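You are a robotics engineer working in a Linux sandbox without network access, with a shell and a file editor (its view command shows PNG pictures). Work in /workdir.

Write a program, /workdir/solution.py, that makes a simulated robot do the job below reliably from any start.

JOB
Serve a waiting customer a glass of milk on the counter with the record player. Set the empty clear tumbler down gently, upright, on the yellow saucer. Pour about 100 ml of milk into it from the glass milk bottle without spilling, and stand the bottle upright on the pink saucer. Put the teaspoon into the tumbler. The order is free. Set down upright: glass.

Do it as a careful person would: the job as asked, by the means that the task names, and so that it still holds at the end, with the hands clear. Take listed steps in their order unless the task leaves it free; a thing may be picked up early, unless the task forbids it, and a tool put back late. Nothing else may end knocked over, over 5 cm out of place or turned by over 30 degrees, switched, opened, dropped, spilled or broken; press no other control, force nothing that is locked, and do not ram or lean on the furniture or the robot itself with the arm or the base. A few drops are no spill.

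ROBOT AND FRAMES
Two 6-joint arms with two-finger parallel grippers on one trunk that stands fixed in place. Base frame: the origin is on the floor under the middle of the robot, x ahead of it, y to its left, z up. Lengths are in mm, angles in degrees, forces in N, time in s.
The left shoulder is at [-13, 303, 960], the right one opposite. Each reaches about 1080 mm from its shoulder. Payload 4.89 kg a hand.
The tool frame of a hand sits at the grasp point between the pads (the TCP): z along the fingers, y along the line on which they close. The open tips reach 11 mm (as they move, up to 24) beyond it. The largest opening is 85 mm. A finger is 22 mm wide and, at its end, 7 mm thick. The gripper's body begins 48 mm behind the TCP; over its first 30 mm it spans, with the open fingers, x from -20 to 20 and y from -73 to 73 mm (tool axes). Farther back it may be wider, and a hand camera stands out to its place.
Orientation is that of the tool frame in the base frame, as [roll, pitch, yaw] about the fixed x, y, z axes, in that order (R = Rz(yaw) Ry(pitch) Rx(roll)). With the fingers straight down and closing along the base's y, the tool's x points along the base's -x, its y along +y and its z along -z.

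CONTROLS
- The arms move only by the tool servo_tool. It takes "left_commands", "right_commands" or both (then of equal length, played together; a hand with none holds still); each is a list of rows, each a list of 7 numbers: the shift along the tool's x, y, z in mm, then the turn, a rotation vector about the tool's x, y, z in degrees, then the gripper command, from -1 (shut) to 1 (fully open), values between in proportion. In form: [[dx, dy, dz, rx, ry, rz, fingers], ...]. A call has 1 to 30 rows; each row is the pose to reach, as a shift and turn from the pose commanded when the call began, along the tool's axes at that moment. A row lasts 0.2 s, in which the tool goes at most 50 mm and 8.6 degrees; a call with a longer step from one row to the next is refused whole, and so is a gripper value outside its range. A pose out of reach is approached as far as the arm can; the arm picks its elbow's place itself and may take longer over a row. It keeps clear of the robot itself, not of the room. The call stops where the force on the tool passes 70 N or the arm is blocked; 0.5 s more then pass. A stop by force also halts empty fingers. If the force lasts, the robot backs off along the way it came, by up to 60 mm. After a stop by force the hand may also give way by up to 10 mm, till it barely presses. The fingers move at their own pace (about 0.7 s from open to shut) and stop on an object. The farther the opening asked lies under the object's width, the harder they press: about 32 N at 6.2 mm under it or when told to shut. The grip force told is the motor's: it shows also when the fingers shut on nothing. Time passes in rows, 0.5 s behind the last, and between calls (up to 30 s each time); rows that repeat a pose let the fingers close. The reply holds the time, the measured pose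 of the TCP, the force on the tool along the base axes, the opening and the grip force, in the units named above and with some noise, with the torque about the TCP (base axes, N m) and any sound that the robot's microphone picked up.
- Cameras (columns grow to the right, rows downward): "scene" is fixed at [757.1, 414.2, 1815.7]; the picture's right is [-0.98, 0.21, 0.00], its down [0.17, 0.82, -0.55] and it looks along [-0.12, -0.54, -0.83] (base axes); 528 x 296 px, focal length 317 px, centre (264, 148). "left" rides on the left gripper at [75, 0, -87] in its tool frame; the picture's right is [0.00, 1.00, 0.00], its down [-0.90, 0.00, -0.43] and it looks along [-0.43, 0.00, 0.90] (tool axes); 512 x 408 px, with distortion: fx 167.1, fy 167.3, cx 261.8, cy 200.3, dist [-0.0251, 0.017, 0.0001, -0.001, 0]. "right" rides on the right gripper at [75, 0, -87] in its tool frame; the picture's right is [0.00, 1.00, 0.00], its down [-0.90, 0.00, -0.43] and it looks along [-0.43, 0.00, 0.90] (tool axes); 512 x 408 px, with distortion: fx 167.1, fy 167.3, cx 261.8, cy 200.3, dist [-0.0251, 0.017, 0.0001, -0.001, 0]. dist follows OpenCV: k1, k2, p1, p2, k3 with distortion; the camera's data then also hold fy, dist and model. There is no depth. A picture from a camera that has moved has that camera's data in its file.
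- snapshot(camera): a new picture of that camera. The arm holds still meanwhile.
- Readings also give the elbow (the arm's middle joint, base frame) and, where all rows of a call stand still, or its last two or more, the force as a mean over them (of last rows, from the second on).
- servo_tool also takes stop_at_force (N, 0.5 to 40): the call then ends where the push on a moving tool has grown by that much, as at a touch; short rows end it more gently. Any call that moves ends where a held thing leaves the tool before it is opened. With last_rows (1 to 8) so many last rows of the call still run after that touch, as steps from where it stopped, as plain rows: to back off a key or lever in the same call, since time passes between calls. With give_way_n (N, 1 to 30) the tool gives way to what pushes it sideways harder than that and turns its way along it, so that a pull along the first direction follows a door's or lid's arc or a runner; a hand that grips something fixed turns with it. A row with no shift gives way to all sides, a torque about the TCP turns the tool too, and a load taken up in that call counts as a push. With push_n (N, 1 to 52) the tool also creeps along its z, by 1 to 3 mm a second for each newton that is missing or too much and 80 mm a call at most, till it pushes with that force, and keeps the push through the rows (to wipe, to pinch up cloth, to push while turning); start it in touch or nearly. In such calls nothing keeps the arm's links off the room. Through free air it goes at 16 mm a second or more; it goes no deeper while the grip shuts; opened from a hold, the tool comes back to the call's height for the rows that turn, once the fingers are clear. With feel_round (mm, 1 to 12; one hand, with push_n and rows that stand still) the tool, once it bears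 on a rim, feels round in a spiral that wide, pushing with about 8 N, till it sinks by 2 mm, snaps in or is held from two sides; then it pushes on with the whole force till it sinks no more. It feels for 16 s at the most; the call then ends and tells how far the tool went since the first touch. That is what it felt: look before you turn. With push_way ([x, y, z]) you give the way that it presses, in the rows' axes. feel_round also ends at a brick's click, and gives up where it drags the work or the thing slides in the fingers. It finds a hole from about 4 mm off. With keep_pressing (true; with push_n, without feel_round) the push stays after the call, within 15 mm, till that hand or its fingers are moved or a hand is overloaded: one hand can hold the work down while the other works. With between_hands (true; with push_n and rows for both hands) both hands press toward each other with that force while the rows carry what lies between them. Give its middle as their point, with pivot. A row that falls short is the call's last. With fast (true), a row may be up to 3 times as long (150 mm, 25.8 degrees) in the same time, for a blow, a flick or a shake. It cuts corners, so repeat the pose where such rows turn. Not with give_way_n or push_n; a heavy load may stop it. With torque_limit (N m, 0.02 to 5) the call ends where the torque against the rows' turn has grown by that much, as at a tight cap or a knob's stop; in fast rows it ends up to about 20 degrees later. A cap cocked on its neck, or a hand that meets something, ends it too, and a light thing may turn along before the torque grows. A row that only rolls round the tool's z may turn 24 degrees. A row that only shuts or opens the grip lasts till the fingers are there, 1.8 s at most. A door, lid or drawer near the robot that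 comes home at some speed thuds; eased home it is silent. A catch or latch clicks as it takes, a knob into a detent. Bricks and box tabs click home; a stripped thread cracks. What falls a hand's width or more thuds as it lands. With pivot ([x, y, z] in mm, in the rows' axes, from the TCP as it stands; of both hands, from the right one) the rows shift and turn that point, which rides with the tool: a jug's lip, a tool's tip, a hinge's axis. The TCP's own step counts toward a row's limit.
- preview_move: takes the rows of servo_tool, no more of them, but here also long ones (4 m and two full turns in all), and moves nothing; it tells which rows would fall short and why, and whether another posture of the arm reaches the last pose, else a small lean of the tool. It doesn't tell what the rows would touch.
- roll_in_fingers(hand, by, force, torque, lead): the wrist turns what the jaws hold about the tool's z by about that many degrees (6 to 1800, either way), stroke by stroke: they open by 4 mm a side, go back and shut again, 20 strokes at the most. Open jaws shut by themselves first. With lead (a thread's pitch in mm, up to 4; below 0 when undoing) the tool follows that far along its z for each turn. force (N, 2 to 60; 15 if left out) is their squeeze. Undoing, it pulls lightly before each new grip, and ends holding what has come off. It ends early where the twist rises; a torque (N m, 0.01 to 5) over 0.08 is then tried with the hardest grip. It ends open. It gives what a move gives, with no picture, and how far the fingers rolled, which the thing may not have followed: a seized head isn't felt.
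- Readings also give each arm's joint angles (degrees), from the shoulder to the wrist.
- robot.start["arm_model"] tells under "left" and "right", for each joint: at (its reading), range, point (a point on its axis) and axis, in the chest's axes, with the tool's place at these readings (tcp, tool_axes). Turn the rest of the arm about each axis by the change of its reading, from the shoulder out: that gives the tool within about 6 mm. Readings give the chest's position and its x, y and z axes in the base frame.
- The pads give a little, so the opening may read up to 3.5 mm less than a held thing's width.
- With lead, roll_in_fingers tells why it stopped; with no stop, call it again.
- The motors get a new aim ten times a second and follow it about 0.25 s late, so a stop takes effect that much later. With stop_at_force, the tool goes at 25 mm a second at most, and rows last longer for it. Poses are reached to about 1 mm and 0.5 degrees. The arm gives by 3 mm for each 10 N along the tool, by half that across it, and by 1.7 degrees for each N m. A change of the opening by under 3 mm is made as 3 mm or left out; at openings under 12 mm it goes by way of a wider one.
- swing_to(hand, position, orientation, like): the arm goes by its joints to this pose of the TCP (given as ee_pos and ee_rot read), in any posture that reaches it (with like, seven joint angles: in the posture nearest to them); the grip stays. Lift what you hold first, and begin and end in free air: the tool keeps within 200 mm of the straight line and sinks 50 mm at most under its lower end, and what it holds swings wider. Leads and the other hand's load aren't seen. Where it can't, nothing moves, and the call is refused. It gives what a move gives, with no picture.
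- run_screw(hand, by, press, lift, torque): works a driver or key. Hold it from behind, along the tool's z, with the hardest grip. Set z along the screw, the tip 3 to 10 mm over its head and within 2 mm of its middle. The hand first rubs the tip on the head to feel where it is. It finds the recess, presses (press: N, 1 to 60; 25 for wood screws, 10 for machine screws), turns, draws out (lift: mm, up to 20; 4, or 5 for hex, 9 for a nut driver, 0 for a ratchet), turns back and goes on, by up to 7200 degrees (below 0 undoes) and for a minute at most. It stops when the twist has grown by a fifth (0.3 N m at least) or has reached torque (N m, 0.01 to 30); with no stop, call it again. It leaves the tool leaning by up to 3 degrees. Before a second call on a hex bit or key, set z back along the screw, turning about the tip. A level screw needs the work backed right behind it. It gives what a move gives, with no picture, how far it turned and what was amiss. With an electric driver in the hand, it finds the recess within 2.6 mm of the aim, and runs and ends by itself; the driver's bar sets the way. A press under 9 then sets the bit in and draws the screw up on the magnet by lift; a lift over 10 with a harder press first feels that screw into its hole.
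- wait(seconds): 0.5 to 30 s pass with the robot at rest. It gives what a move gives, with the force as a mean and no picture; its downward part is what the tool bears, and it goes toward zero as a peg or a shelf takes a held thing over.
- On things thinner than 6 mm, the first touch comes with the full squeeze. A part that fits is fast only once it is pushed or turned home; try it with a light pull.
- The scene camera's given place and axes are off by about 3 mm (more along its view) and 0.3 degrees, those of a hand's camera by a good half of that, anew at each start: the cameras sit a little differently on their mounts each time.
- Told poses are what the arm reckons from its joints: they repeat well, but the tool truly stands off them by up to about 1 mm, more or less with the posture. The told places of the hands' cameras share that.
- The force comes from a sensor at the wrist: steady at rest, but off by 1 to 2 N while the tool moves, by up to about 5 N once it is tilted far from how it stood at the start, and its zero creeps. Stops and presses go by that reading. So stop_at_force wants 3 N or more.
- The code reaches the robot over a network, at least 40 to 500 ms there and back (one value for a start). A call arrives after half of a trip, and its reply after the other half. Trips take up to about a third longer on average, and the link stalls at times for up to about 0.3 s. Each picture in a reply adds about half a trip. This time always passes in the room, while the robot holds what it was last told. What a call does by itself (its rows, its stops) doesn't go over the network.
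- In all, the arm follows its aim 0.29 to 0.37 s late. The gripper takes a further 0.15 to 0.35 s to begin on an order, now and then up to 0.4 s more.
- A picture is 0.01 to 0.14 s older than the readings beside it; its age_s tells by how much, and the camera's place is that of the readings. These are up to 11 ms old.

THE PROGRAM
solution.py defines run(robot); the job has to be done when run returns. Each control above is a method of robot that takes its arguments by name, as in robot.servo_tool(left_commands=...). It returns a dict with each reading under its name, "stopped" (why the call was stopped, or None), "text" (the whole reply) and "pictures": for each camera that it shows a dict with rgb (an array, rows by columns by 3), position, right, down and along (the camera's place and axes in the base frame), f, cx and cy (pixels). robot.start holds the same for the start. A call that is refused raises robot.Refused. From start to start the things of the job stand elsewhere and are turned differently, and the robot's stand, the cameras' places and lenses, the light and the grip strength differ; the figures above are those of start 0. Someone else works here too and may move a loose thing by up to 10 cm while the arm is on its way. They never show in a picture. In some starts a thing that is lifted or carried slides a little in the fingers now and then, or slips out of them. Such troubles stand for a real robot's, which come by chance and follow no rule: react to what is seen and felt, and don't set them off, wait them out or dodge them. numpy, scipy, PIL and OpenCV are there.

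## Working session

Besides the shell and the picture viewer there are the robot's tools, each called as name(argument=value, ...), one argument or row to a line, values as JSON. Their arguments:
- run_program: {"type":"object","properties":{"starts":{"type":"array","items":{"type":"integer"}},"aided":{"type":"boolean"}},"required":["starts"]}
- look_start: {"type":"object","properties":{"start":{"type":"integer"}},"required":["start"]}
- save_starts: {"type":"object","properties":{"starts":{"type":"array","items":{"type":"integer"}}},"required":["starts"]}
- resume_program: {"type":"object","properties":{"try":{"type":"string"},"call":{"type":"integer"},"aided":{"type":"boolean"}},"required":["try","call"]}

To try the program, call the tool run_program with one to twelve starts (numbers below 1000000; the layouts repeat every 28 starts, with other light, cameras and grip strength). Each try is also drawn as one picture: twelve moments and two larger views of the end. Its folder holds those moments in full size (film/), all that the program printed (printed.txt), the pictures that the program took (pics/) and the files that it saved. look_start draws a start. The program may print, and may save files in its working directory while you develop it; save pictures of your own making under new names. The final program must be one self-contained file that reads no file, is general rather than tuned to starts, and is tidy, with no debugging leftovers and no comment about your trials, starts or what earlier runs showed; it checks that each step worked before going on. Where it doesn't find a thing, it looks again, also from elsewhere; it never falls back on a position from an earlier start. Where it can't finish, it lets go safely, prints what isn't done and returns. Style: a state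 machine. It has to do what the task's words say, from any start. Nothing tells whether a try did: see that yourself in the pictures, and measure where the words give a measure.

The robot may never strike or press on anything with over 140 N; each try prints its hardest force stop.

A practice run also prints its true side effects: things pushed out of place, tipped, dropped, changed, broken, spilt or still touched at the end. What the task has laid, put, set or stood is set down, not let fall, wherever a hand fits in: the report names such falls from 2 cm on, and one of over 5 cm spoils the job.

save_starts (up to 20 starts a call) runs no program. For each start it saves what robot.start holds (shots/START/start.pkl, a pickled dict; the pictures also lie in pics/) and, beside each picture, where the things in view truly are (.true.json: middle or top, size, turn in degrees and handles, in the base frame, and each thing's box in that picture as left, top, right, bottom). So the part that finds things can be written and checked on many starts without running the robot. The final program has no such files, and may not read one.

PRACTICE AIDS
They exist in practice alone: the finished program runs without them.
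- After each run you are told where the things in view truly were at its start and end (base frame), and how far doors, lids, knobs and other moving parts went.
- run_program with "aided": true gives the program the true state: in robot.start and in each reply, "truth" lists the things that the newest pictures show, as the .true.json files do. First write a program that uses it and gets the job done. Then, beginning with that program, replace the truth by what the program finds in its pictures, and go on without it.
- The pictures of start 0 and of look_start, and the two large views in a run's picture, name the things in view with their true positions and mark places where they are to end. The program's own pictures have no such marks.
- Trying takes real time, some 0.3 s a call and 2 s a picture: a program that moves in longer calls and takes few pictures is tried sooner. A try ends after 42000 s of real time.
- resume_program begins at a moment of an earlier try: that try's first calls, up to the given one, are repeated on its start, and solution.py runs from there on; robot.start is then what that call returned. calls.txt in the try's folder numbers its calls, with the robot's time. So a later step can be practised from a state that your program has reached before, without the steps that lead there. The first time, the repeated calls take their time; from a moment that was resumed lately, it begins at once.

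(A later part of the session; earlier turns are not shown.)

```bash
cd /workdir/runs; for s in 16 17 24; do echo == $s; sed -n '/TAKE_SPOON/,$p' 012_start$s/printed.txt | grep -E "INHAND|MOVED|STOP|SOUND|load spoon|held spoon|^[a-z_]+:" | cut -c1-130 | head -44; done; for d in 012_*; do echo $d $(sed '/TAKE_SPOON/,$d' $d/printed.txt | grep -E "MOVED|STOP|SOUND|REJECTED|^[a-z_]+:" | cut -c1-80); done
```

```text
== 16
  INHAND 136 221.7 spoon [45.7  0.3 16.4] 0 9.2 ['take', 'take_spoon', 'state']
    score held spoon 0.36  REJECTED
[138 106 222s]   load spoon slide [45.  0.  0.] w 9.2 err [43.4 -0.3  1.7]
take_spoon: the spoon has slid in the fingers
  INHAND 170 277.7 spoon [48.1 -0.2 17.2] 0 9.2 ['take', 'take_spoon', 'state']
    score held spoon 0.39  
[172 133 278s]   load spoon slide [ 1.4 -0.2  2.1] w 9.2 err [-2.1  0.2 -1.2]
  SOUND 173 ['heard: thud'] ['rise_and_unwind', 'take_spoon', 'state']
  STOP 173 stopped in row 8 (right hand): the held thing left the tool; the commanded pose is now the measured one ['rise_and_unwi
  INHAND 173 280.9 spoon [-47.3 -18.6 217.8] 0 0.0 ['rise_and_unwind', 'take_spoon', 'state']
take_spoon: a move was stopped: stopped in row 8 (right hand): the held thing left the tool; the commanded pose is now the measure
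  INHAND 204 332.3 spoon [44.4  1.4 16. ] 0 8.7 ['take', 'take_spoon', 'state']
    score held spoon 0.26  REJECTED
[206 160 332s]   load spoon slide [45.  0.  0.] w 8.7 err [44.3 -1.4  2.2]
take_spoon: the spoon has slid in the fingers
  INHAND 238 387.6 spoon [41.8  0.3 34.9] 0 9.2 ['take', 'take_spoon', 'state']
    score held spoon 0.3  REJECTED
[240 187 388s]   load spoon slide [45.  0.  0.] w 9.2 err [ 47.3  -0.3 -17.1]
take_spoon: the spoon has slid in the fingers
  INHAND 241 390.8 spoon [45.2  1.1 18.6] 0 8.7 ['feel_toward', 'put_back', 'recover', 'state']
  MOVED 242 392.7 spoon [ 611. -346.  907.] [ 612. -342.  908.] 176 [645.4, -375.2, 925.6] ['set_opening', 'withdraw', 'recover', 
  INHAND 272 442.6 spoon [46.4  1.  15.2] 0 8.7 ['take', 'take_spoon', 'state']
    score held spoon 0.28  REJECTED
[274 214 443s]   load spoon slide [45.  0.  0.] w 8.7 err [42.9 -1.   2.7]
take_spoon: the spoon has slid in the fingers
  INHAND 312 502.3 spoon [46.5  1.2 15.2] 0 8.7 ['take', 'take_spoon', 'state']
    score held spoon 0.27  REJECTED
[314 245 502s]   load spoon slide [45.  0.  0.] w 8.7 err [43.2 -1.2  2.5]
take_spoon: the spoon has slid in the fingers
  INHAND 346 557.1 spoon [44.4  1.1 14.9] 0 8.7 ['take', 'take_spoon', 'state']
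    score held spoon 0.24  REJECTED
[348 272 557s]   load spoon slide [45.  0.  0.] w 8.7 err [44.9 -1.1  3. ]
take_spoon: the spoon has slid in the fingers
  INHAND 380 611.6 spoon [46.9  0.6 15. ] 0 8.7 ['take', 'take_spoon', 'state']
    score held spoon 0.29  REJECTED
[382 299 612s]   load spoon slide [45.  0.  0.] w 8.7 err [41.9 -0.6  2.9]
take_spoon: the spoon has slid in the fingers
  INHAND 414 666.7 spoon [46.1  1.6 15.6] 0 8.7 ['take', 'take_spoon', 'state']
    score held spoon 0.25  REJECTED
[416 326 667s]   load spoon slide [45.  0.  0.] w 8.7 err [42.9 -1.6  2.9]
take_spoon: the spoon has slid in the fingers
  INHAND 448 720.9 spoon [44.4  0.6 34.7] 0 9.2 ['take', 'take_spoon', 'state']
    score held spoon 0.27  REJECTED
[450 353 721s]   load spoon slide [45.  0.  0.] w 9.2 err [ 44.4  -1.4 -16.6]
== 17
  INHAND 133 189.3 spoon [46.1  0.1 17.3] 0 9.3 ['take', 'take_spoon', 'state']
    score held spoon 0.46  
[135 104 189s]   load spoon slide [ 0.8  0.2 -1.1] w 9.3 err [-2.4 -0.1  1.9]
  SOUND 137 ['heard: thud'] ['travel', 'place_spoon', 'state']
  STOP 137 stopped in row 15 (right hand): the held thing left the tool; the commanded pose is now the measured one ['travel', 'pl
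  INHAND 137 197.2 spoon [145.4 -53.8  85.7] 0 0.0 ['travel', 'place_spoon', 'state']
place_spoon: a move was stopped: stopped in row 15 (right hand): the held thing left the tool; the commanded pose is now the measu
  INHAND 170 240.5 spoon [44.7  0.3 16.5] 0 9.0 ['take', 'take_spoon', 'state']
    score held spoon 0.41  
[172 133 240s]   load spoon slide [ 7.6  0.1 -9.7] w 9.0 err [ 3.1 -0.3  9.9]
take_spoon: the spoon has slid in the fingers
  INHAND 207 289.2 spoon [45.3 -1.1 16.4] 0 9.0 ['take', 'take_spoon', 'state']
    score held spoon 0.5  
[209 162 289s]   load spoon slide [ 11.2   0.1 -12. ] w 9.0 err [ 5.1  0.3 13. ]
take_spoon: the spoon has slid in the fingers
  INHAND 244 337.3 spoon [45.9 -0.6 16. ] 0 9.0 ['take', 'take_spoon', 'state']
    score held spoon 0.49  
[246 191 337s]   load spoon slide [ 6.9  0.1 -9.2] w 9.0 err [ 1.8  0.6 10.1]
take_spoon: the spoon has slid in the fingers
  INHAND 281 385.9 spoon [45.6 -0.6 16. ] 0 9.0 ['take', 'take_spoon', 'state']
    score held spoon 0.51  
[283 220 386s]   load spoon slide [ 10.4   0.  -11.4] w 9.0 err [ 4.9  0.6 12.4]
take_spoon: the spoon has slid in the fingers
  INHAND 318 434.4 spoon [44.  -0.3 16.5] 0 9.0 ['take', 'take_spoon', 'state']
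    score held spoon 0.5  
[320 249 434s]   load spoon slide [ 6.2  0.2 -9.3] w 9.0 err [2.7 0.3 9.7]
take_spoon: the spoon has slid in the fingers
  INHAND 355 482.6 spoon [46.8 -0.8 15.6] 0 9.0 ['take', 'take_spoon', 'state']
    score held spoon 0.46  
[357 278 483s]   load spoon slide [  8.8   0.1 -10.9] w 9.0 err [ 1.8  0.8 12.2]
take_spoon: the spoon has slid in the fingers
  INHAND 389 529.8 spoon [45.3 -0.6 15.8] 0 9.0 ['take', 'take_spoon', 'state']
    score held spoon 0.5  
[391 305 530s]   load spoon slide [ 11.2   0.1 -11.9] w 9.0 err [ 5.1  0.6 13.6]
take_spoon: the spoon has slid in the fingers
  INHAND 426 578.9 spoon [42.9 -0.1 33.3] 0 9.3 ['take', 'take_spoon', 'state']
    score held spoon 0.34  REJECTED
[428 334 579s]   load spoon slide [45.  0.  0.] w 9.3 err [ 46.1   0.1 -15.5]
take_spoon: the spoon has slid in the fingers
  INHAND 429 581.5 spoon [44.8 -0.6 20. ] 0 9.3 ['feel_toward', 'put_back', 'recover', 'state']
  MOVED 430 583.1 spoon [ 667. -245.  905.] [ 666. -245.  908.] 176 [702.9, -218.3, 924.9] ['set_opening', 'withdraw', 'recover', 
  INHAND 463 627.9 spoon [45.8 -0.3 16.3] 0 9.0 ['take', 'take_spoon', 'state']
    score held spoon 0.47  
[465 363 628s]   load spoon slide [ 10.1   0.2 -10.6] w 9.0 err [ 4.   0.3 11.8]
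== 24
  MOVED 135 178.7 spoon [ 633. -370.  907.] [ 602. -311.  907.] 18 [622.9, -327.9, 948.3] ['take', 'take_spoon', 'state']
  MOVED 137 182.2 spoon [ 602. -311.  907.] [ 606. -310.  907.] 13 [622.8, -327.9, 937.2] ['set_opening', 'take', 'take_spoon', 's
take_spoon: the spoon isn't in the hand
  INHAND 168 228.8 spoon [43.  -3.  21.2] 0 2.2 ['take', 'take_spoon', 'state']
    score held spoon 0.26  REJECTED
[170 132 229s]   load spoon slide [45.  0.  0.] w 2.2 err [45.7  3.  -3. ]
take_spoon: the spoon has slid in the fingers
  MOVED 172 232.7 spoon [ 605. -311.  911.] [ 615. -307.  907.] 18 [593.4, -270.4, 932.0] ['set_opening', 'withdraw', 'recover', '
  MOVED 201 277.1 spoon [ 615. -307.  907.] [ 617. -307.  911.] 91 [597.2, -267.9, 925.8] ['set_opening', 'take', 'take_spoon', 's
  INHAND 202 278.8 spoon [43.2 -1.9 15.4] 0 3.3 ['take', 'take_spoon', 'state']
    score held spoon 0.31  REJECTED
[204 159 279s]   load spoon slide [45.  0.  0.] w 3.3 err [45.9  1.9  3.9]
take_spoon: the spoon has slid in the fingers
  MOVED 206 282.6 spoon [ 617. -306.  911.] [ 628. -300.  907.] 13 [597.5, -268.0, 926.5] ['set_opening', 'withdraw', 'recover', '
  STOP 236 stopped in row 4 (right hand): the held thing left the tool; the commanded pose is now the measured one ['take', 'take_
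  INHAND 236 329.3 spoon [41.2 18.2 38.3] 0 0.0 ['take', 'take_spoon', 'state']
take_spoon: a move was stopped: stopped in row 4 (right hand): the held thing left the tool; the commanded pose is now the measure
  MOVED 266 375.4 spoon [ 606. -314.  907.] [ 609. -313.  910.] 92 [587.2, -274.9, 925.3] ['set_opening', 'take', 'take_spoon', 's
  INHAND 267 377.1 spoon [43.7 -2.4 14.6] 0 3.3 ['take', 'take_spoon', 'state']
    score held spoon 0.25  REJECTED
[269 211 377s]   load spoon slide [45.  0.  0.] w 3.3 err [45.2  2.4  4.9]
take_spoon: the spoon has slid in the fingers
  MOVED 271 381.0 spoon [ 609. -313.  911.] [ 618. -307.  907.] 18 [586.9, -275.0, 925.9] ['set_opening', 'withdraw', 'recover', '
  MOVED 303 427.7 spoon [ 618. -307.  907.] [ 620. -305.  910.] 92 [590.4, -273.5, 926.1] ['set_opening', 'take', 'take_spoon', 's
  INHAND 304 429.4 spoon [43.5 -1.9 15.3] 0 3.3 ['take', 'take_spoon', 'state']
    score held spoon 0.25  REJECTED
[306 240 429s]   load spoon slide [45.  0.  0.] w 3.3 err [45.6  2.6  4.8]
take_spoon: the spoon has slid in the fingers
  MOVED 308 433.4 spoon [ 620. -305.  912.] [ 626. -299.  907.] 18 [590.4, -273.2, 927.5] ['set_opening', 'withdraw', 'recover', '
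  MOVED 340 481.0 spoon [ 626. -299.  907.] [ 628. -296.  910.] 73 [591.2, -271.3, 923.7] ['set_opening', 'take', 'take_spoon', 's
  INHAND 341 482.7 spoon [44.5 -2.2 13.4] 0 3.3 ['take', 'take_spoon', 'state']
    score held spoon 0.27  REJECTED
[343 269 483s]   load spoon slide [45.  0.  0.] w 3.3 err [44.8  2.2  4.3]
take_spoon: the spoon has slid in the fingers
  MOVED 345 486.8 spoon [ 627. -298.  911.] [ 633. -289.  907.] 18 [591.2, -271.1, 924.6] ['set_opening', 'withdraw', 'recover', '
  MOVED 374 532.5 spoon [ 633. -289.  907.] [ 634. -286.  910.] 92 [593.7, -268.2, 926.0] ['set_opening', 'take', 'take_spoon', 's
  INHAND 375 534.2 spoon [42.  -2.4 15.7] 0 3.0 ['take', 'take_spoon', 'state']
    score held spoon 0.28  REJECTED
[377 296 534s]   load spoon slide [45.  0.  0.] w 3.0 err [46.7  2.4  4. ]
take_spoon: the spoon has slid in the fingers
  MOVED 379 538.3 spoon [ 633. -285.  912.] [ 636. -274.  907.] 13 [593.8, -267.9, 926.0] ['set_opening', 'withdraw', 'recover', '
  INHAND 412 589.3 spoon [43.2  2.3 19.8] 0 2.2 ['take', 'take_spoon', 'state']
    score held spoon 0.3  REJECTED
[414 325 589s]   load spoon slide [45.  0.  0.] w 2.2 err [45.6 -2.3 -2. ]
012_start13
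012_start15
012_start16
012_start17
012_start19
012_start20
012_start21 MOVED 19 27.5 glass [ 793. -338. 945.] [ 767. -293. 945.] 0 [782.5, -360.7,
012_start23
012_start24
012_start25 MOVED 19 25.0 glass [ 765. -236. 945.] [ 816. -292. 945.] 0 [714.7, -240.7,
012_start26
012_start27
```

```bash
cd /workdir/dev; wc -l src/*.py; cat src/10_core.py src/15_things.py
```

```text
  501 src/10_core.py
  104 src/15_things.py
  244 src/20_see.py
  302 src/30_plan.py
   76 src/40_drive.py
  488 src/50_job.py
 1715 total
"""Serve a glass of milk: tumbler to the yellow saucer, pour, bottle to the pink saucer, spoon in.

Lengths are in mm, angles in degrees, forces in N. The right arm does the work and the
left one lends its camera. The job is a state machine; see Job at the end of the file.
"""
from collections import namedtuple
from functools import wraps
from itertools import islice

import cv2
import numpy as np
from scipy.spatial.transform import Rotation

UP = np.array([0.0, 0.0, 1.0])
TOP = 900.0                      # height of the counter top


# ---------------------------------------------------------------- geometry

Pose = namedtuple("Pose", "p R")


def unit(v):
    v = np.asarray(v, float)
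    return v / np.linalg.norm(v, axis=-1, keepdims=True)


def turn(axis, degrees):
    return Rotation.from_rotvec(unit(axis) * np.radians(degrees)).as_matrix()


def tipping(a, b):
    """The least turn that takes the unit vector a to b."""
    return turn(np.cross(a, b) + 1e-9, np.degrees(np.arccos(np.clip(np.dot(a, b), -1, 1))))


def heading(degrees):
    return turn(UP, degrees)[:, 0]


def bearing(v):
    return float(np.degrees(np.arctan2(v[1], v[0])))


def at(xy, z):
    return np.array([xy[0], xy[1], z], float)


def apart(a, b):
    """Distance seen from above."""
    return float(np.hypot(a[0] - b[0], a[1] - b[1]))


def aim(yaw, pitch, roll=0.0):
    """Tool axes with the fingers along yaw and pitched down; at roll 0 the camera hangs below."""
    return turn(UP, yaw) @ turn([0, 1, 0], 90 + pitch) @ turn(UP, roll)


def shifted(pose, by):
    return Pose(pose.p + by, pose.R)


def backed(pose, by):
    """The pose drawn back along the fingers."""
    return Pose(pose.p - by * pose.R[:, 2], pose.R)


def between(a, b, step, swing):
    """Poses after a up to b, at most step mm and swing degrees from one another."""
    spin = Rotation.from_matrix(a.R.T @ b.R).as_rotvec()
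    count = max(1, np.linalg.norm(b.p - a.p) / step, np.degrees(np.linalg.norm(spin)) / swing)
    shares = np.linspace(0, 1, int(np.ceil(count)) + 1)[1:]
    turns = Rotation.from_rotvec(shares[:, None] * spin).as_matrix()
    return [Pose(a.p + (b.p - a.p) * s, a.R @ R) for s, R in zip(shares, turns)]


def along(stops, step, swing):
    return [pose for a, b in zip(stops, stops[1:]) for pose in between(a, b, step, swing)]


def ring(radius, count):
    angles = np.arange(count) * 2 * np.pi / count
    return radius * np.stack([np.cos(angles), np.sin(angles), np.zeros(count)], -1)


def grid(xs, ys, z):
    x, y = np.meshgrid(xs, ys, indexing="ij")
    return np.stack([x, y, np.full(x.shape, float(z))], -1)


def chain(start, end, radius, count):
    """Balls (x, y, z, radius) in a row."""
    return np.column_stack([np.linspace(start, end, count), np.full(count, float(radius))])


def free_lengths(eye, rays, balls):
    """How far each ray from a point runs before it passes through a ball."""
    offsets = balls[:, :3] - eye
    ahead = rays @ offsets.T
    hit = (ahead > 0) & ((offsets ** 2).sum(1) - ahead ** 2 < balls[:, 3] ** 2)
    return np.where(hit, ahead, 1e4).min(1)


def carry(balls, p, R):
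    """Balls given in a frame, placed at one or many poses of that frame."""
    centres = np.einsum("...ij,kj->...ki", R, balls[:, :3]) + np.asarray(p)[..., None, :]
    radii = np.broadcast_to(balls[:, 3:], centres.shape[:-1] + (1,))
    return np.concatenate([centres, radii], -1)


# ---------------------------------------------------------------- the arms

SHOULDER = {"right": np.array([60.0, -420.0, 960.0]), "left": np.array([60.0, 420.0, 960.0])}
INWARD = {"right": 1.0, "left": -1.0}
UPPER_ARM, FOREARM, WRIST_ASIDE, WRIST_LINK, TOOL = 425.0, 392.2, 133.8, 100.0, 242.1
JOINT_RANGES = np.array([[-168, 168], [-93, 110], [6, 160], [-63, 270], [-168, 168], [-172, 172]])
WRIST_UNDER, WRIST_OVER = 1, -1  # the two postures: which side of a level hand the wrist is on
FULL_OPENING = 85.0
CAMERA, CAMERA_AXIS = np.array([75.0, 0.0, -87.0]), unit([-0.43, 0.0, 0.9])     # in the tool frame


def solve_arm(hand, p, R, posture):
    """Joint angles for tool poses, whether the arm reaches them, and balls around its links."""
    side, base, z = INWARD[hand], SHOULDER[hand], R[..., 2]
    wrist = p - TOOL * z - base
    pan = np.arctan2(wrist[..., 1], wrist[..., 0]) - np.arcsin(np.clip(
        side * WRIST_ASIDE / np.hypot(wrist[..., 0], wrist[..., 1]), -1, 1))
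    out = np.stack([np.cos(pan), np.sin(pan), np.zeros_like(pan)], -1)
    inward = side * np.cross(UP, out)

    def lean(angle):
        return np.sin(angle)[..., None] * out + np.cos(angle)[..., None] * UP

    def dot(a, b):
        return (a * b).sum(-1)

    bend = posture * np.arccos(np.clip(dot(inward, z), -1, 1))
    link_angle = np.arctan2(posture * dot(z, out), posture * z[..., 2]) - np.pi / 2
    link = lean(link_angle)
    knee = wrist - WRIST_LINK * link
    far, high = dot(knee, out), knee[..., 2]
    elbow = np.arccos(np.clip((far ** 2 + high ** 2 - UPPER_ARM ** 2 - FOREARM ** 2)
                              / (2 * UPPER_ARM * FOREARM), -1, 1))
    lift = np.arctan2(far, high) - np.arctan2(FOREARM * np.sin(elbow),
                                              UPPER_ARM + FOREARM * np.cos(elbow))
    roll = side * np.arctan2(dot(np.cross(-link, R[..., 0]), z), dot(-link, R[..., 0]))
    joints = np.degrees(np.stack([side * pan, lift, elbow, lift + elbow - link_angle + np.pi / 2,
                                  bend, roll], -1))
    joints[..., 3] = (joints[..., 3] + 76) % 360 - 76
    reached = ((joints > JOINT_RANGES[:, 0]) & (joints < JOINT_RANGES[:, 1])).all(-1)
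    reached &= np.abs(np.sin(bend)) > 0.35

    upper, lower = UPPER_ARM * lean(lift), FOREARM * lean(lift + elbow)
    parts = [(upper * s + 138 * inward, 60) for s in (0.4, 0.6, 0.8, 1.0)]
    parts += [(upper + s * inward, 64) for s in (0, 70)]
    parts += [(upper + lower * s + 7 * inward, 44) for s in np.linspace(0.15, 1, 9)]
    parts += [(upper + lower + s * inward, 44) for s in (-25, 45, 90)]
    parts += [(knee + s * link, 44) for s in (-30, 10, 55)]
    balls = np.stack([np.concatenate([base + centre, np.full(pan.shape + (1,), float(radius))], -1)
                      for centre, radius in parts], -2)
    return joints, reached, balls


def finger_tips(opening):
    """How far the finger tips reach beyond the TCP; they advance on their links as they shut."""
    return np.sqrt(57.2 ** 2 - (opening / 2 - 5.5) ** 2) - 32.7


def hand_balls(opening):
    """Balls around the gripper, in the tool frame; the camera's two come last."""
    half, tip = opening / 2, finger_tips(opening)
    parts = [chain([0, 0, -282], [0, 0, -128], 42, 6), chain([0, -22, -100], [0, 22, -100], 26, 3),
             chain([0, -22, -68], [0, 22, -68], 20, 3), chain([-42, -8, -105], [-42, 8, -105], 20, 2)]
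    for s in (-1, 1):
        parts += [chain([0, s * (42 + half / 5), tip - 92], [0, s * (half + 16), tip - 66], 16, 2),
                  chain([0, s * 28, -62], [0, s * (half + 6), tip - 48], 19, 2)]
        for x in (-6, 6):
            parts += [chain([x, s * (half + 23), tip - 52], [x, s * (half + 8), tip - 35], 9, 3),
                      chain([x, s * (half + 3.5), tip - 24], [x, s * (half + 3.5), tip - 5], 5.5, 3)]
    return np.vstack(parts + [[[55, 0, -116, 12], [83, 0, -104, 23]]])


# ---------------------------------------------------------------- pictures

DIRECTIONS = 12


class View:
    """A picture with its camera, and how far each pixel sees before a known blocker."""

    def __init__(self, picture, blockers):
        self.rgb = np.asarray(picture["rgb"], np.float32)
        self.eye = np.array(picture["position"], float)
        self.axes = np.array([picture["right"], picture["down"], picture["along"]], float)
        self.focal = np.array([picture["f"], picture.get("fy", picture["f"])], float)
        self.centre = np.array([picture["cx"], picture["cy"]], float) - 0.5
        self.dist = np.array(picture.get("dist", np.zeros(5)), float)
        self.free = self.sight(blockers)
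        self.cache = {}

    def rays(self, pixels):
        flat = ((np.reshape(pixels, (-1, 1, 2)) - self.centre) / self.focal).astype(float)
        flat = cv2.undistortPoints(flat, np.eye(3), self.dist)[:, 0]
        return unit(np.column_stack([flat, np.ones(len(flat))]) @ self.axes)

    def sight(self, blockers):
        rows, columns = self.rgb.shape[:2]
        pixels = grid(np.arange(1.5, columns, 4), np.arange(1.5, rows, 4), 0)[..., :2]
        free = free_lengths(self.eye, self.rays(pixels), blockers).reshape(pixels.shape[:2])
        free = cv2.erode(free.T.astype(np.float32), np.ones((3, 3)))
        return cv2.resize(free, (columns, rows), interpolation=cv2.INTER_NEAREST)

    def project(self, points):
        """The pixels at which points appear, and which of the points are in plain sight."""
        x, y, z = np.tensordot(self.axes, points - self.eye, (1, -1)).astype(np.float32)
        distance, z = np.sqrt(x * x + y * y + z * z), np.maximum(z, 1e-3)
        x, y = np.clip(x / z, -3, 3), np.clip(y / z, -3, 3)
        k1, k2, p1, p2, k3, fx, fy, cx, cy = map(float, [*self.dist, *self.focal, *self.centre])
        r = x * x + y * y
        gain = 1 + r * (k1 + r * (k2 + r * k3)) + 2 * (p1 * y + p2 * x)
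        pixels = np.stack([(x * gain + p2 * r) * fx + cx, (y * gain + p1 * r) * fy + cy], -1)
        return pixels, distance < sample(self.free, pixels, cv2.INTER_NEAREST)

    def read(self, image, points):
        """The image's values where the points appear, and which of them are in plain sight."""
        pixels, visible = self.project(points)
        return sample(image, pixels), visible


def per_view(function):
    """Work out an image derived from a view only once."""
    @wraps(function)
    def cached(view):
        if function not in view.cache:
            view.cache[function] = function(view)
        return view.cache[function]
    return cached


def sample(image, pixels, way=cv2.INTER_LINEAR):
    flat = np.reshape(pixels, (-1, 2)).astype(np.float32)
    padded = np.pad(flat, ((0, -len(flat) % 1024), (0, 0))).reshape(-1, 1024, 2)
    values = cv2.remap(image, padded, None, way).reshape((-1,) + image.shape[2:])
    return values[:len(flat)].reshape(np.shape(pixels)[:-1] + image.shape[2:])


def blur(image, sigma):
    return cv2.GaussianBlur(image, (0, 0), sigma)


@per_view
def line_maps(view):
    """For each direction across a line, how much each pixel looks like lying on such a line."""
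    shade = np.log(view.rgb.mean(2) + 25)
    x, y = np.meshgrid(np.arange(-6, 7), np.arange(-6, 7))
    maps = []
    for angle in np.arange(DIRECTIONS) * np.pi / DIRECTIONS:
        across = (x * np.cos(angle) + y * np.sin(angle)) / 1.1
        bell = np.exp(-across ** 2 / 2 - (y * np.cos(angle) - x * np.sin(angle)) ** 2 / 10)
        ridge = bell * (across ** 2 - (bell * across ** 2).sum() / bell.sum())
        strength = np.hypot(*(cv2.filter2D(shade, -1, kernel / bell.sum())
                              for kernel in (ridge, 0.7 * bell * across)))
        maps.append(strength / (strength + 0.01 + blur(strength, 2.5)))
    clutter = blur(np.mean(maps, 0), 3)
    return np.vstack([line - clutter for line in maps])


@per_view
def blueness(view):
    """Shade hardly changes this. Glass, milk, steel and pink are bluer than the counter."""
    return np.log(blur(view.rgb, 0.9) + 12) @ np.float32([-0.6, -0.4, 1])


def slope_of(image):
    """The way in which an image's values grow, at about unit length on a clear edge."""
    slope = np.dstack(np.gradient(image)[::-1])
    size = np.linalg.norm(slope, axis=-1)
    return slope / (size + 0.004 + blur(size, 2.5))[..., None]


@per_view
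def blue_slope(view):
    return slope_of(blueness(view))


@per_view
def milk_slope(view):
    """Milk is both bluer and brighter than what shows through the glass around it."""
    smooth = blur(cv2.medianBlur(view.rgb, 5), 0.8)
    return (slope_of(np.log(smooth + 12) @ np.float32([-0.5, 0, 1])) + blue_slope(view)) / 2


def trace(view, curves):
    """The pixels of curves, the directions to their left, and which pixels are in sight."""
    pixels, visible = view.project(curves)
    steps = np.gradient(pixels, axis=1)
    return pixels, steps[..., ::-1] * [1, -1] / (np.linalg.norm(steps, axis=-1)[..., None] + 1e-6), visible


def lines(view, curves):
    """How well a line in the picture follows each curve."""
    pixels, across, visible = trace(view, curves)
    direction = np.round(np.arctan2(across[..., 1], across[..., 0]) / np.pi * DIRECTIONS) % DIRECTIONS
    pixels[..., 1] += direction * len(view.rgb)
    return (sample(line_maps(view), pixels) * visible).mean(1)


def bluer(view, curves):
    """How surely the picture is bluer to the left of each curve than to its right."""
    pixels, across, visible = trace(view, curves)
    return ((sample(blue_slope(view), pixels) * across).sum(-1) * visible).mean(1)


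def climb(score, start, steps, rounds=4):
    """The nearby best of a score that rates many parameter sets at once; also that score."""
    stencil = (np.array(list(np.ndindex((3,) * len(start)))) - 1) * steps
    best = np.array(start, float)
    for scale in 0.5 ** np.arange(rounds):
        for _ in range(4):
            scores = score(best + scale * stencil)
            best = best + scale * stencil[scores.argmax()]
            if scores.argmax() == len(stencil) // 2:
                break
    return best, scores.max()


def best_of(score, candidates, steps, tries=4):
    """Climb from the best few candidates that lie well apart; the best result and its score."""
    scores = np.concatenate([score(part) for part in np.array_split(candidates, len(candidates) // 4000 + 1)])
    results = []
    for _ in range(tries):
        start = candidates[scores.argmax()]
        results.append(climb(score, start, steps))
        scores[(np.abs(candidates - start) <= 4 * np.array(steps)).all(1)] = -np.inf
    return max(results, key=lambda result: result[1])


def combinations(*values):
    return np.stack(np.meshgrid(*values, indexing="ij"), -1).reshape(-1, len(values))


# Edges of the open gripper that its camera sees against a lighter ground: from, to, and outward.
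GRIPPER_EDGES = np.array([[[7, 42.6, 9.9], [-7, 42.6, 9.9], [0, -1, 0]],
                          [[-10.4, 42.6, 5], [-10.4, 42.6, -21], [0, -1, 0]],
                          [[8.7, 43.6, 9.9], [8.7, 45.6, 9.9], [0, 0, 1]],
                          [[8.3, 9, -48], [8.3, 14, -48], [0, 0, 0.7]],
                          [[17, 31.5, -47], [17, 21, -60], [0, -0.6, 0]]])


def camera_shift(view, pose):
    """How far a hand camera sits from its told place, in the tool frame, going by the open fingers."""
    shade = blur(np.log(view.rgb.mean(2) + 15), 0.8)
    edges = np.vstack([GRIPPER_EDGES, GRIPPER_EDGES * [1, -1, 1]])
    points = np.linspace(edges[:, 0], edges[:, 1], 10)

    def contrast(shifts):
        outside, inside = (view.read(shade, pose.p + (points + side * edges[:, 2] - shifts[:, None, None])
                                     @ pose.R.T)[0] for side in (1, -1))
        return np.clip(outside - inside, -0.2, 2).mean((1, 2)) - 0.001 * (shifts ** 2).sum(1)

    return best_of(contrast, combinations(*[np.arange(-6, 6.1, 1)] * 3), [0.5] * 3)[0]


# ---------------------------------------------------------------- the counter

# The counter's own frame: x from its front edge to the wall, y to the left of the tap's middle.
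DEPTH, RIGHT_END = 615.0, -905.0
PLAYER = [140, 490, -830, -410, TOP, 961]            # boxes: from and to in x, y and z
TRAY = [195, 375, -80, 80, TOP, 921]
FIXED_BOXES = np.array([
    PLAYER,
    [145, 182, -450, -420, TOP, 990],                # power switch
    [115, 490, -830, -705, TOP, 1035],               # tone arm and speed dial
    [190, 378, -95, 95, TOP, 923],                   # drip tray with its feet
    [272, 415, -12, 12, 1095, 1168],                 # spout
    [350, DEPTH, 185, 350, TOP, 1080],               # ribbon machine
    [80, DEPTH, 225, 2000, TOP, 965],                # its table, and the things beyond
    [DEPTH - 25, 2000, -2000, 2000, 0, 3000],        # back wall with its rail
    [-150, 2000, -2000, RIGHT_END + 90, 1030, 1400],  # towel rail
    [-250, 2000, -2000, RIGHT_END, 0, 3000],         # side wall
    [335, 2000, -2000, 2000, 1355, 3000],            # shelf
], float)
FIXED_POSTS = np.array([                             # upright cylinders: x, y, radius, from and to in z
    [320, -580, 152, TOP, 977],                      # platter
    [415, 0, 38, TOP, 1202],                         # tap
    [325, 0, 16, 1150, 1300],                        # its handle
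], float)
SLAB = np.array([[0, DEPTH, RIGHT_END, 2000, 0, TOP]], float)


def within(points, box, margin=0.0):
    x, y = points[..., 0], points[..., 1]
    return ((x > box[0] - margin) & (x < box[1] + margin)
            & (y > box[2] - margin) & (y < box[3] + margin))


def box_gaps(balls, boxes):
    middles, halves = (boxes[:, ::2] + boxes[:, 1::2]) / 2, (boxes[:, 1::2] - boxes[:, ::2]) / 2
    over = np.abs(balls[..., None, :3] - middles) - halves
    gaps = np.linalg.norm(np.maximum(over, 0), axis=-1) + np.minimum(over.max(-1), 0)
    return gaps.min(-1) - balls[..., 3]


def post_gaps(balls, posts):
    aside = np.linalg.norm(balls[..., None, :2] - posts[:, :2], axis=-1) - posts[:, 2]
    over = np.maximum(balls[..., None, 2] - posts[:, 4], posts[:, 3] - balls[..., None, 2])
    gaps = np.hypot(np.maximum(aside, 0), np.maximum(over, 0)) + np.minimum(np.maximum(aside, over), 0)
    return gaps.min(-1) - balls[..., 3]


class Counter:
    """Where the counter stands in the base frame."""

    def __init__(self, x, y, yaw):
        self.origin, self.yaw, self.R = np.array([x, y, 0.0]), yaw, turn(UP, yaw)

    def to_base(self, points):
        return np.asarray(points, float) @ self.R.T + self.origin

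    def to_own(self, points):
        return (np.asarray(points, float) - self.origin) @ self.R

    def gaps(self, balls):
        """Room between each ball and the furniture."""
        own = np.concatenate([self.to_own(balls[..., :3]), balls[..., 3:]], -1)
        return np.minimum(box_gaps(own, np.vstack([FIXED_BOXES, SLAB])), post_gaps(own, FIXED_POSTS))

    def bare(self, points, margin):
        """Which points lie over free counter top, a margin from all that is fixed on it."""
        own = self.to_own(points)
        balls = np.concatenate([own[..., :2], np.broadcast_to([TOP + 5, 0], own[..., :2].shape)], -1)
        room = np.minimum(box_gaps(balls, FIXED_BOXES), post_gaps(balls, FIXED_POSTS))
        return (room > margin) & (own[..., 0] > margin)

    def blockers(self):
        """Balls that stand for the tap in pictures."""
        return carry(np.vstack([chain([415, 0, 930], [415, 0, 1175], 42, 9),
                                chain([325, 0, 1160], [325, 0, 1290], 15, 8),
                                chain([285, 0, 1105], [290, 0, 1150], 14, 3),
                                chain([300, 0, 1152], [380, 0, 1152], 14, 5)]), self.origin, self.R)


@per_view
def yellowness(view):
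    """+1 where the picture has the counter's yellow, -1 where it is as grey as most of the room."""
    lit = blueness(view)[view.rgb.mean(2) > 0.5 * view.rgb.mean()]
    yellow, grey = np.percentile(lit, [8, 70])
    return np.clip(4 - 8 * (blueness(view) - yellow) / (grey - yellow), -1, 1).astype(np.float32)


def counter_pattern(step):
    """Levels of points on and about the counter, each with +1 (yellow), -1 (not so) or 0."""
    xs, ys = np.arange(-80 + step / 2, 540, step), np.arange(-800 + step / 2, 200, step)
    flat = grid(xs, ys, TOP)
    front = within(flat, [0, 80, -800, 200]) * 1.0 - within(flat, [-80, 0, -800, 200])
    beside = within(flat, [80, 540, -370, -80]) * 0.5 + within(flat, [195, 375, 80, 160]) * 0.5
    return [(flat, front + beside), (grid(xs, ys, TRAY[5]), within(flat, TRAY) * -1.5),
            (grid(xs, ys, PLAYER[5]), within(flat, PLAYER) * -0.5)]


def find_counter(views):
    """The counter's place, from its front edge, the record player and the drip tray; or None."""
    def seen(points):
        readings = [view.read(yellowness(view), points) for view in views]
        total = sum(np.where(visible, value, 0) for value, visible in readings)
        return (total / np.maximum(sum(visible for _, visible in readings), 1)).astype(np.float32)

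    step, best = 20.0, (-np.inf,)
    pattern = counter_pattern(step)
    xs, ys = np.arange(200, 1500, step), np.arange(-1500, 1000, step)
    for yaw in np.arange(-90, 90.1, 3):
        R = turn(UP, yaw)
        fit = sum(cv2.matchTemplate(seen(grid(xs, ys, points[0, 0, 2]) @ R.T),
                                    weights.astype(np.float32), cv2.TM_CCORR)
                  for points, weights in pattern)
        i, j = np.unravel_index(fit.argmax(), fit.shape)
        origin = R @ at([xs[i], ys[j]] - pattern[0][0][0, 0, :2], 0)
        best = max(best, (fit[i, j], origin[0], origin[1], yaw))
    if best[0] < 0.5 * sum(np.abs(weights).sum() for _, weights in pattern):
        return None
    return refine_counter(views, Counter(*best[1:]), 24, 3)


def refine_counter(views, counter, reach, swing):
    """The counter's place more exactly, from the edges of its front, the tray and the record player."""
    middle = np.array([200.0, -300.0, 0.0])
    tray = [[191, -77, 914], [369, -77, 914], [369, 79, 914], [191, 79, 914], [191, -77, 914]]
    curves = [np.linspace(a, b, 12)[1:-1] for a, b in zip(tray, tray[1:])]
    curves += [np.linspace([4, -800, 882], [4, 400, 882], 40), ring(149.5, 40) + [319.5, -581, 972],
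               np.linspace([160, -410.5, 917], [470, -410.5, 917], 20)]

    def score(moves):
        turns = Rotation.from_rotvec(-np.radians(moves[:, 2:]) * UP).as_matrix()
        placed = [counter.to_base((curve - middle) @ turns + middle + (moves * [1, 1, 0])[:, None])
                  for curve in curves]
        return sum(bluer(view, curve) * np.sqrt(curve.shape[1]) for view in views for curve in placed)

    offsets = np.linspace(-reach, reach, 13)
    (x, y, yaw), _ = best_of(score, combinations(offsets, offsets, np.linspace(-swing, swing, 9)),
                             [reach / 12, reach / 12, swing / 8])
    return Counter(*counter.to_base(middle + [x, y, 0] - turn(UP, yaw) @ middle)[:2], counter.yaw + yaw)


# ---------------------------------------------------------------- the things

# A thing is a Pose. Standing things have their origin under their axis; the spoon has it
# at the tip of the bowl, with z along the handle.
GLASS_HEIGHT, BOTTLE_HEIGHT, SPOON_LENGTH = 90.5, 176.0, 140.0
PROFILES = {"glass": [(0, 30.8), (GLASS_HEIGHT, 35.8)],              # (height, outer radius)
            "bottle": [(0, 40.0), (119.5, 40.0), (160, 27.2), (BOTTLE_HEIGHT, 27.2)]}
FLOORS = {"glass": 6.0, "bottle": 5.0}
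WALLS = {"glass": 2.0, "bottle": 2.5}
SAUCERS = ("yellow saucer", "pink saucer")
SAUCER_WELL, SAUCER_RADIUS, SAUCER_HEIGHT = 35.0, 60.0, 14.0
PROFILES.update(dict.fromkeys(SAUCERS, [(0, SAUCER_WELL), (SAUCER_HEIGHT, SAUCER_RADIUS)]))
SEATS = {"glass": 5.0, "bottle": 7.0}    # how high a foot stands in a saucer
HOLDBACK_ML = 22.0                       # milk flows only while it stands a little over the lip
EBB_ML = 9.0                             # so much still runs out once the tipping stops

Load = namedtuple("Load", "name p R")    # a held thing's own frame, in the tool frame


def radius_of(name, heights):
    return np.interp(heights, *zip(*PROFILES[name]))


def standing(foot, axis=UP):
    return Pose(np.array(foot, float), tipping(UP, axis))


def lying(middle, yaw):
    """A spoon on the counter, its handle pointing along yaw."""
    return Pose(at(middle, TOP + 6) - SPOON_LENGTH / 2 * heading(yaw), aim(yaw, 0))


def middle_of(spoon):
    return spoon.p + SPOON_LENGTH / 2 * spoon.R[:, 2]


def resting(name, places, things):
    """Feet and axes of a round thing at some places; partly on a saucer's rim, it leans."""
    feet, axes = np.column_stack([places, np.full(len(places), TOP)]), np.tile(UP, (len(places), 1))
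    for saucer in (things[other] for other in SAUCERS if other in things and name not in SAUCERS):
        radius, seat, rim = radius_of(name, 0), SEATS[name], SAUCER_HEIGHT
        offsets = (feet - saucer.p) * [1, 1, 0] + 1e-6
        distances = np.linalg.norm(offsets, axis=1)
        knots = [5, *(SAUCER_RADIUS + np.array([-radius, -1, 1, radius - 2, radius]))]
        feet[:, 2] += np.interp(distances, knots, [seat, (seat + rim) / 2, rim, rim, rim / 2, 0])
        leans = np.interp(distances, knots, [0, (seat - rim) / 2, seat - rim, rim, rim / 2, 0]) / radius
        axes += leans[:, None] * unit(offsets)
    return feet, unit(axes)


def holding(name, thing, pose):
    return Load(name, pose.R.T @ (thing.p - pose.p), pose.R.T @ thing.R)


def centred(load):
    """The load as it sits once the shutting fingers have drawn its axis between them."""
    axis = unit(load.R[:, 2] * [1, 0, 1])
    reach = -load.p @ load.R[:, 2]
    return Load(load.name, (load.p + reach * load.R[:, 2]) * [1, 0, 1] - reach * axis,
                tipping(load.R[:, 2], axis) @ load.R)


def slid(load, moves):
    """Places and axes of a load after moves: along its axis, out of the jaws, and round the pads."""
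    outward = np.cross(load.R[:, 2], [0, 1, 0])
    turns = Rotation.from_rotvec(np.radians(moves[:, 2:]) * [0, 1, 0])
    places = load.p - moves[:, :1] * load.R[:, 2] + moves[:, 1:2] * outward * np.sign(outward[2])
    return turns.apply(places), turns.as_matrix() @ load.R


def tool_for(load, thing):
    """The tool pose that puts the held thing at a given pose."""
    R = thing.R @ load.R.T
    return Pose(thing.p - R @ load.p, R)


def thing_at(load, pose):
    return Pose(pose.p + pose.R @ load.p, pose.R @ load.R)


def ml_up_to(name, levels):
    radii = radius_of(name, (levels + FLOORS[name]) / 2) - WALLS[name]
    return np.pi * radii ** 2 * (levels - FLOORS[name]) / 1000


def level_of(name, ml):
    levels = np.arange(FLOORS[name], PROFILES[name][1][0])
    return np.interp(ml, ml_up_to(name, levels), levels)


def kept_at(tilt):
    """How many ml stay in the bottle when it is tipped by so many degrees."""
    heights = np.arange(FLOORS["bottle"] + 0.5, BOTTLE_HEIGHT)
    radii = radius_of("bottle", heights) - WALLS["bottle"]
    surface = np.clip((radii[-1] - (BOTTLE_HEIGHT - heights) / np.tan(np.radians(tilt))) / radii, -1, 1)
    areas = (np.arccos(surface) - surface * np.sqrt(1 - surface ** 2)) * radii ** 2
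    return areas.sum() / 1000 + HOLDBACK_ML


def tilt_keeping(ml):
    tilts = np.arange(99.0, 40, -1)
    return float(np.interp(ml, [kept_at(tilt) for tilt in tilts], tilts))
```

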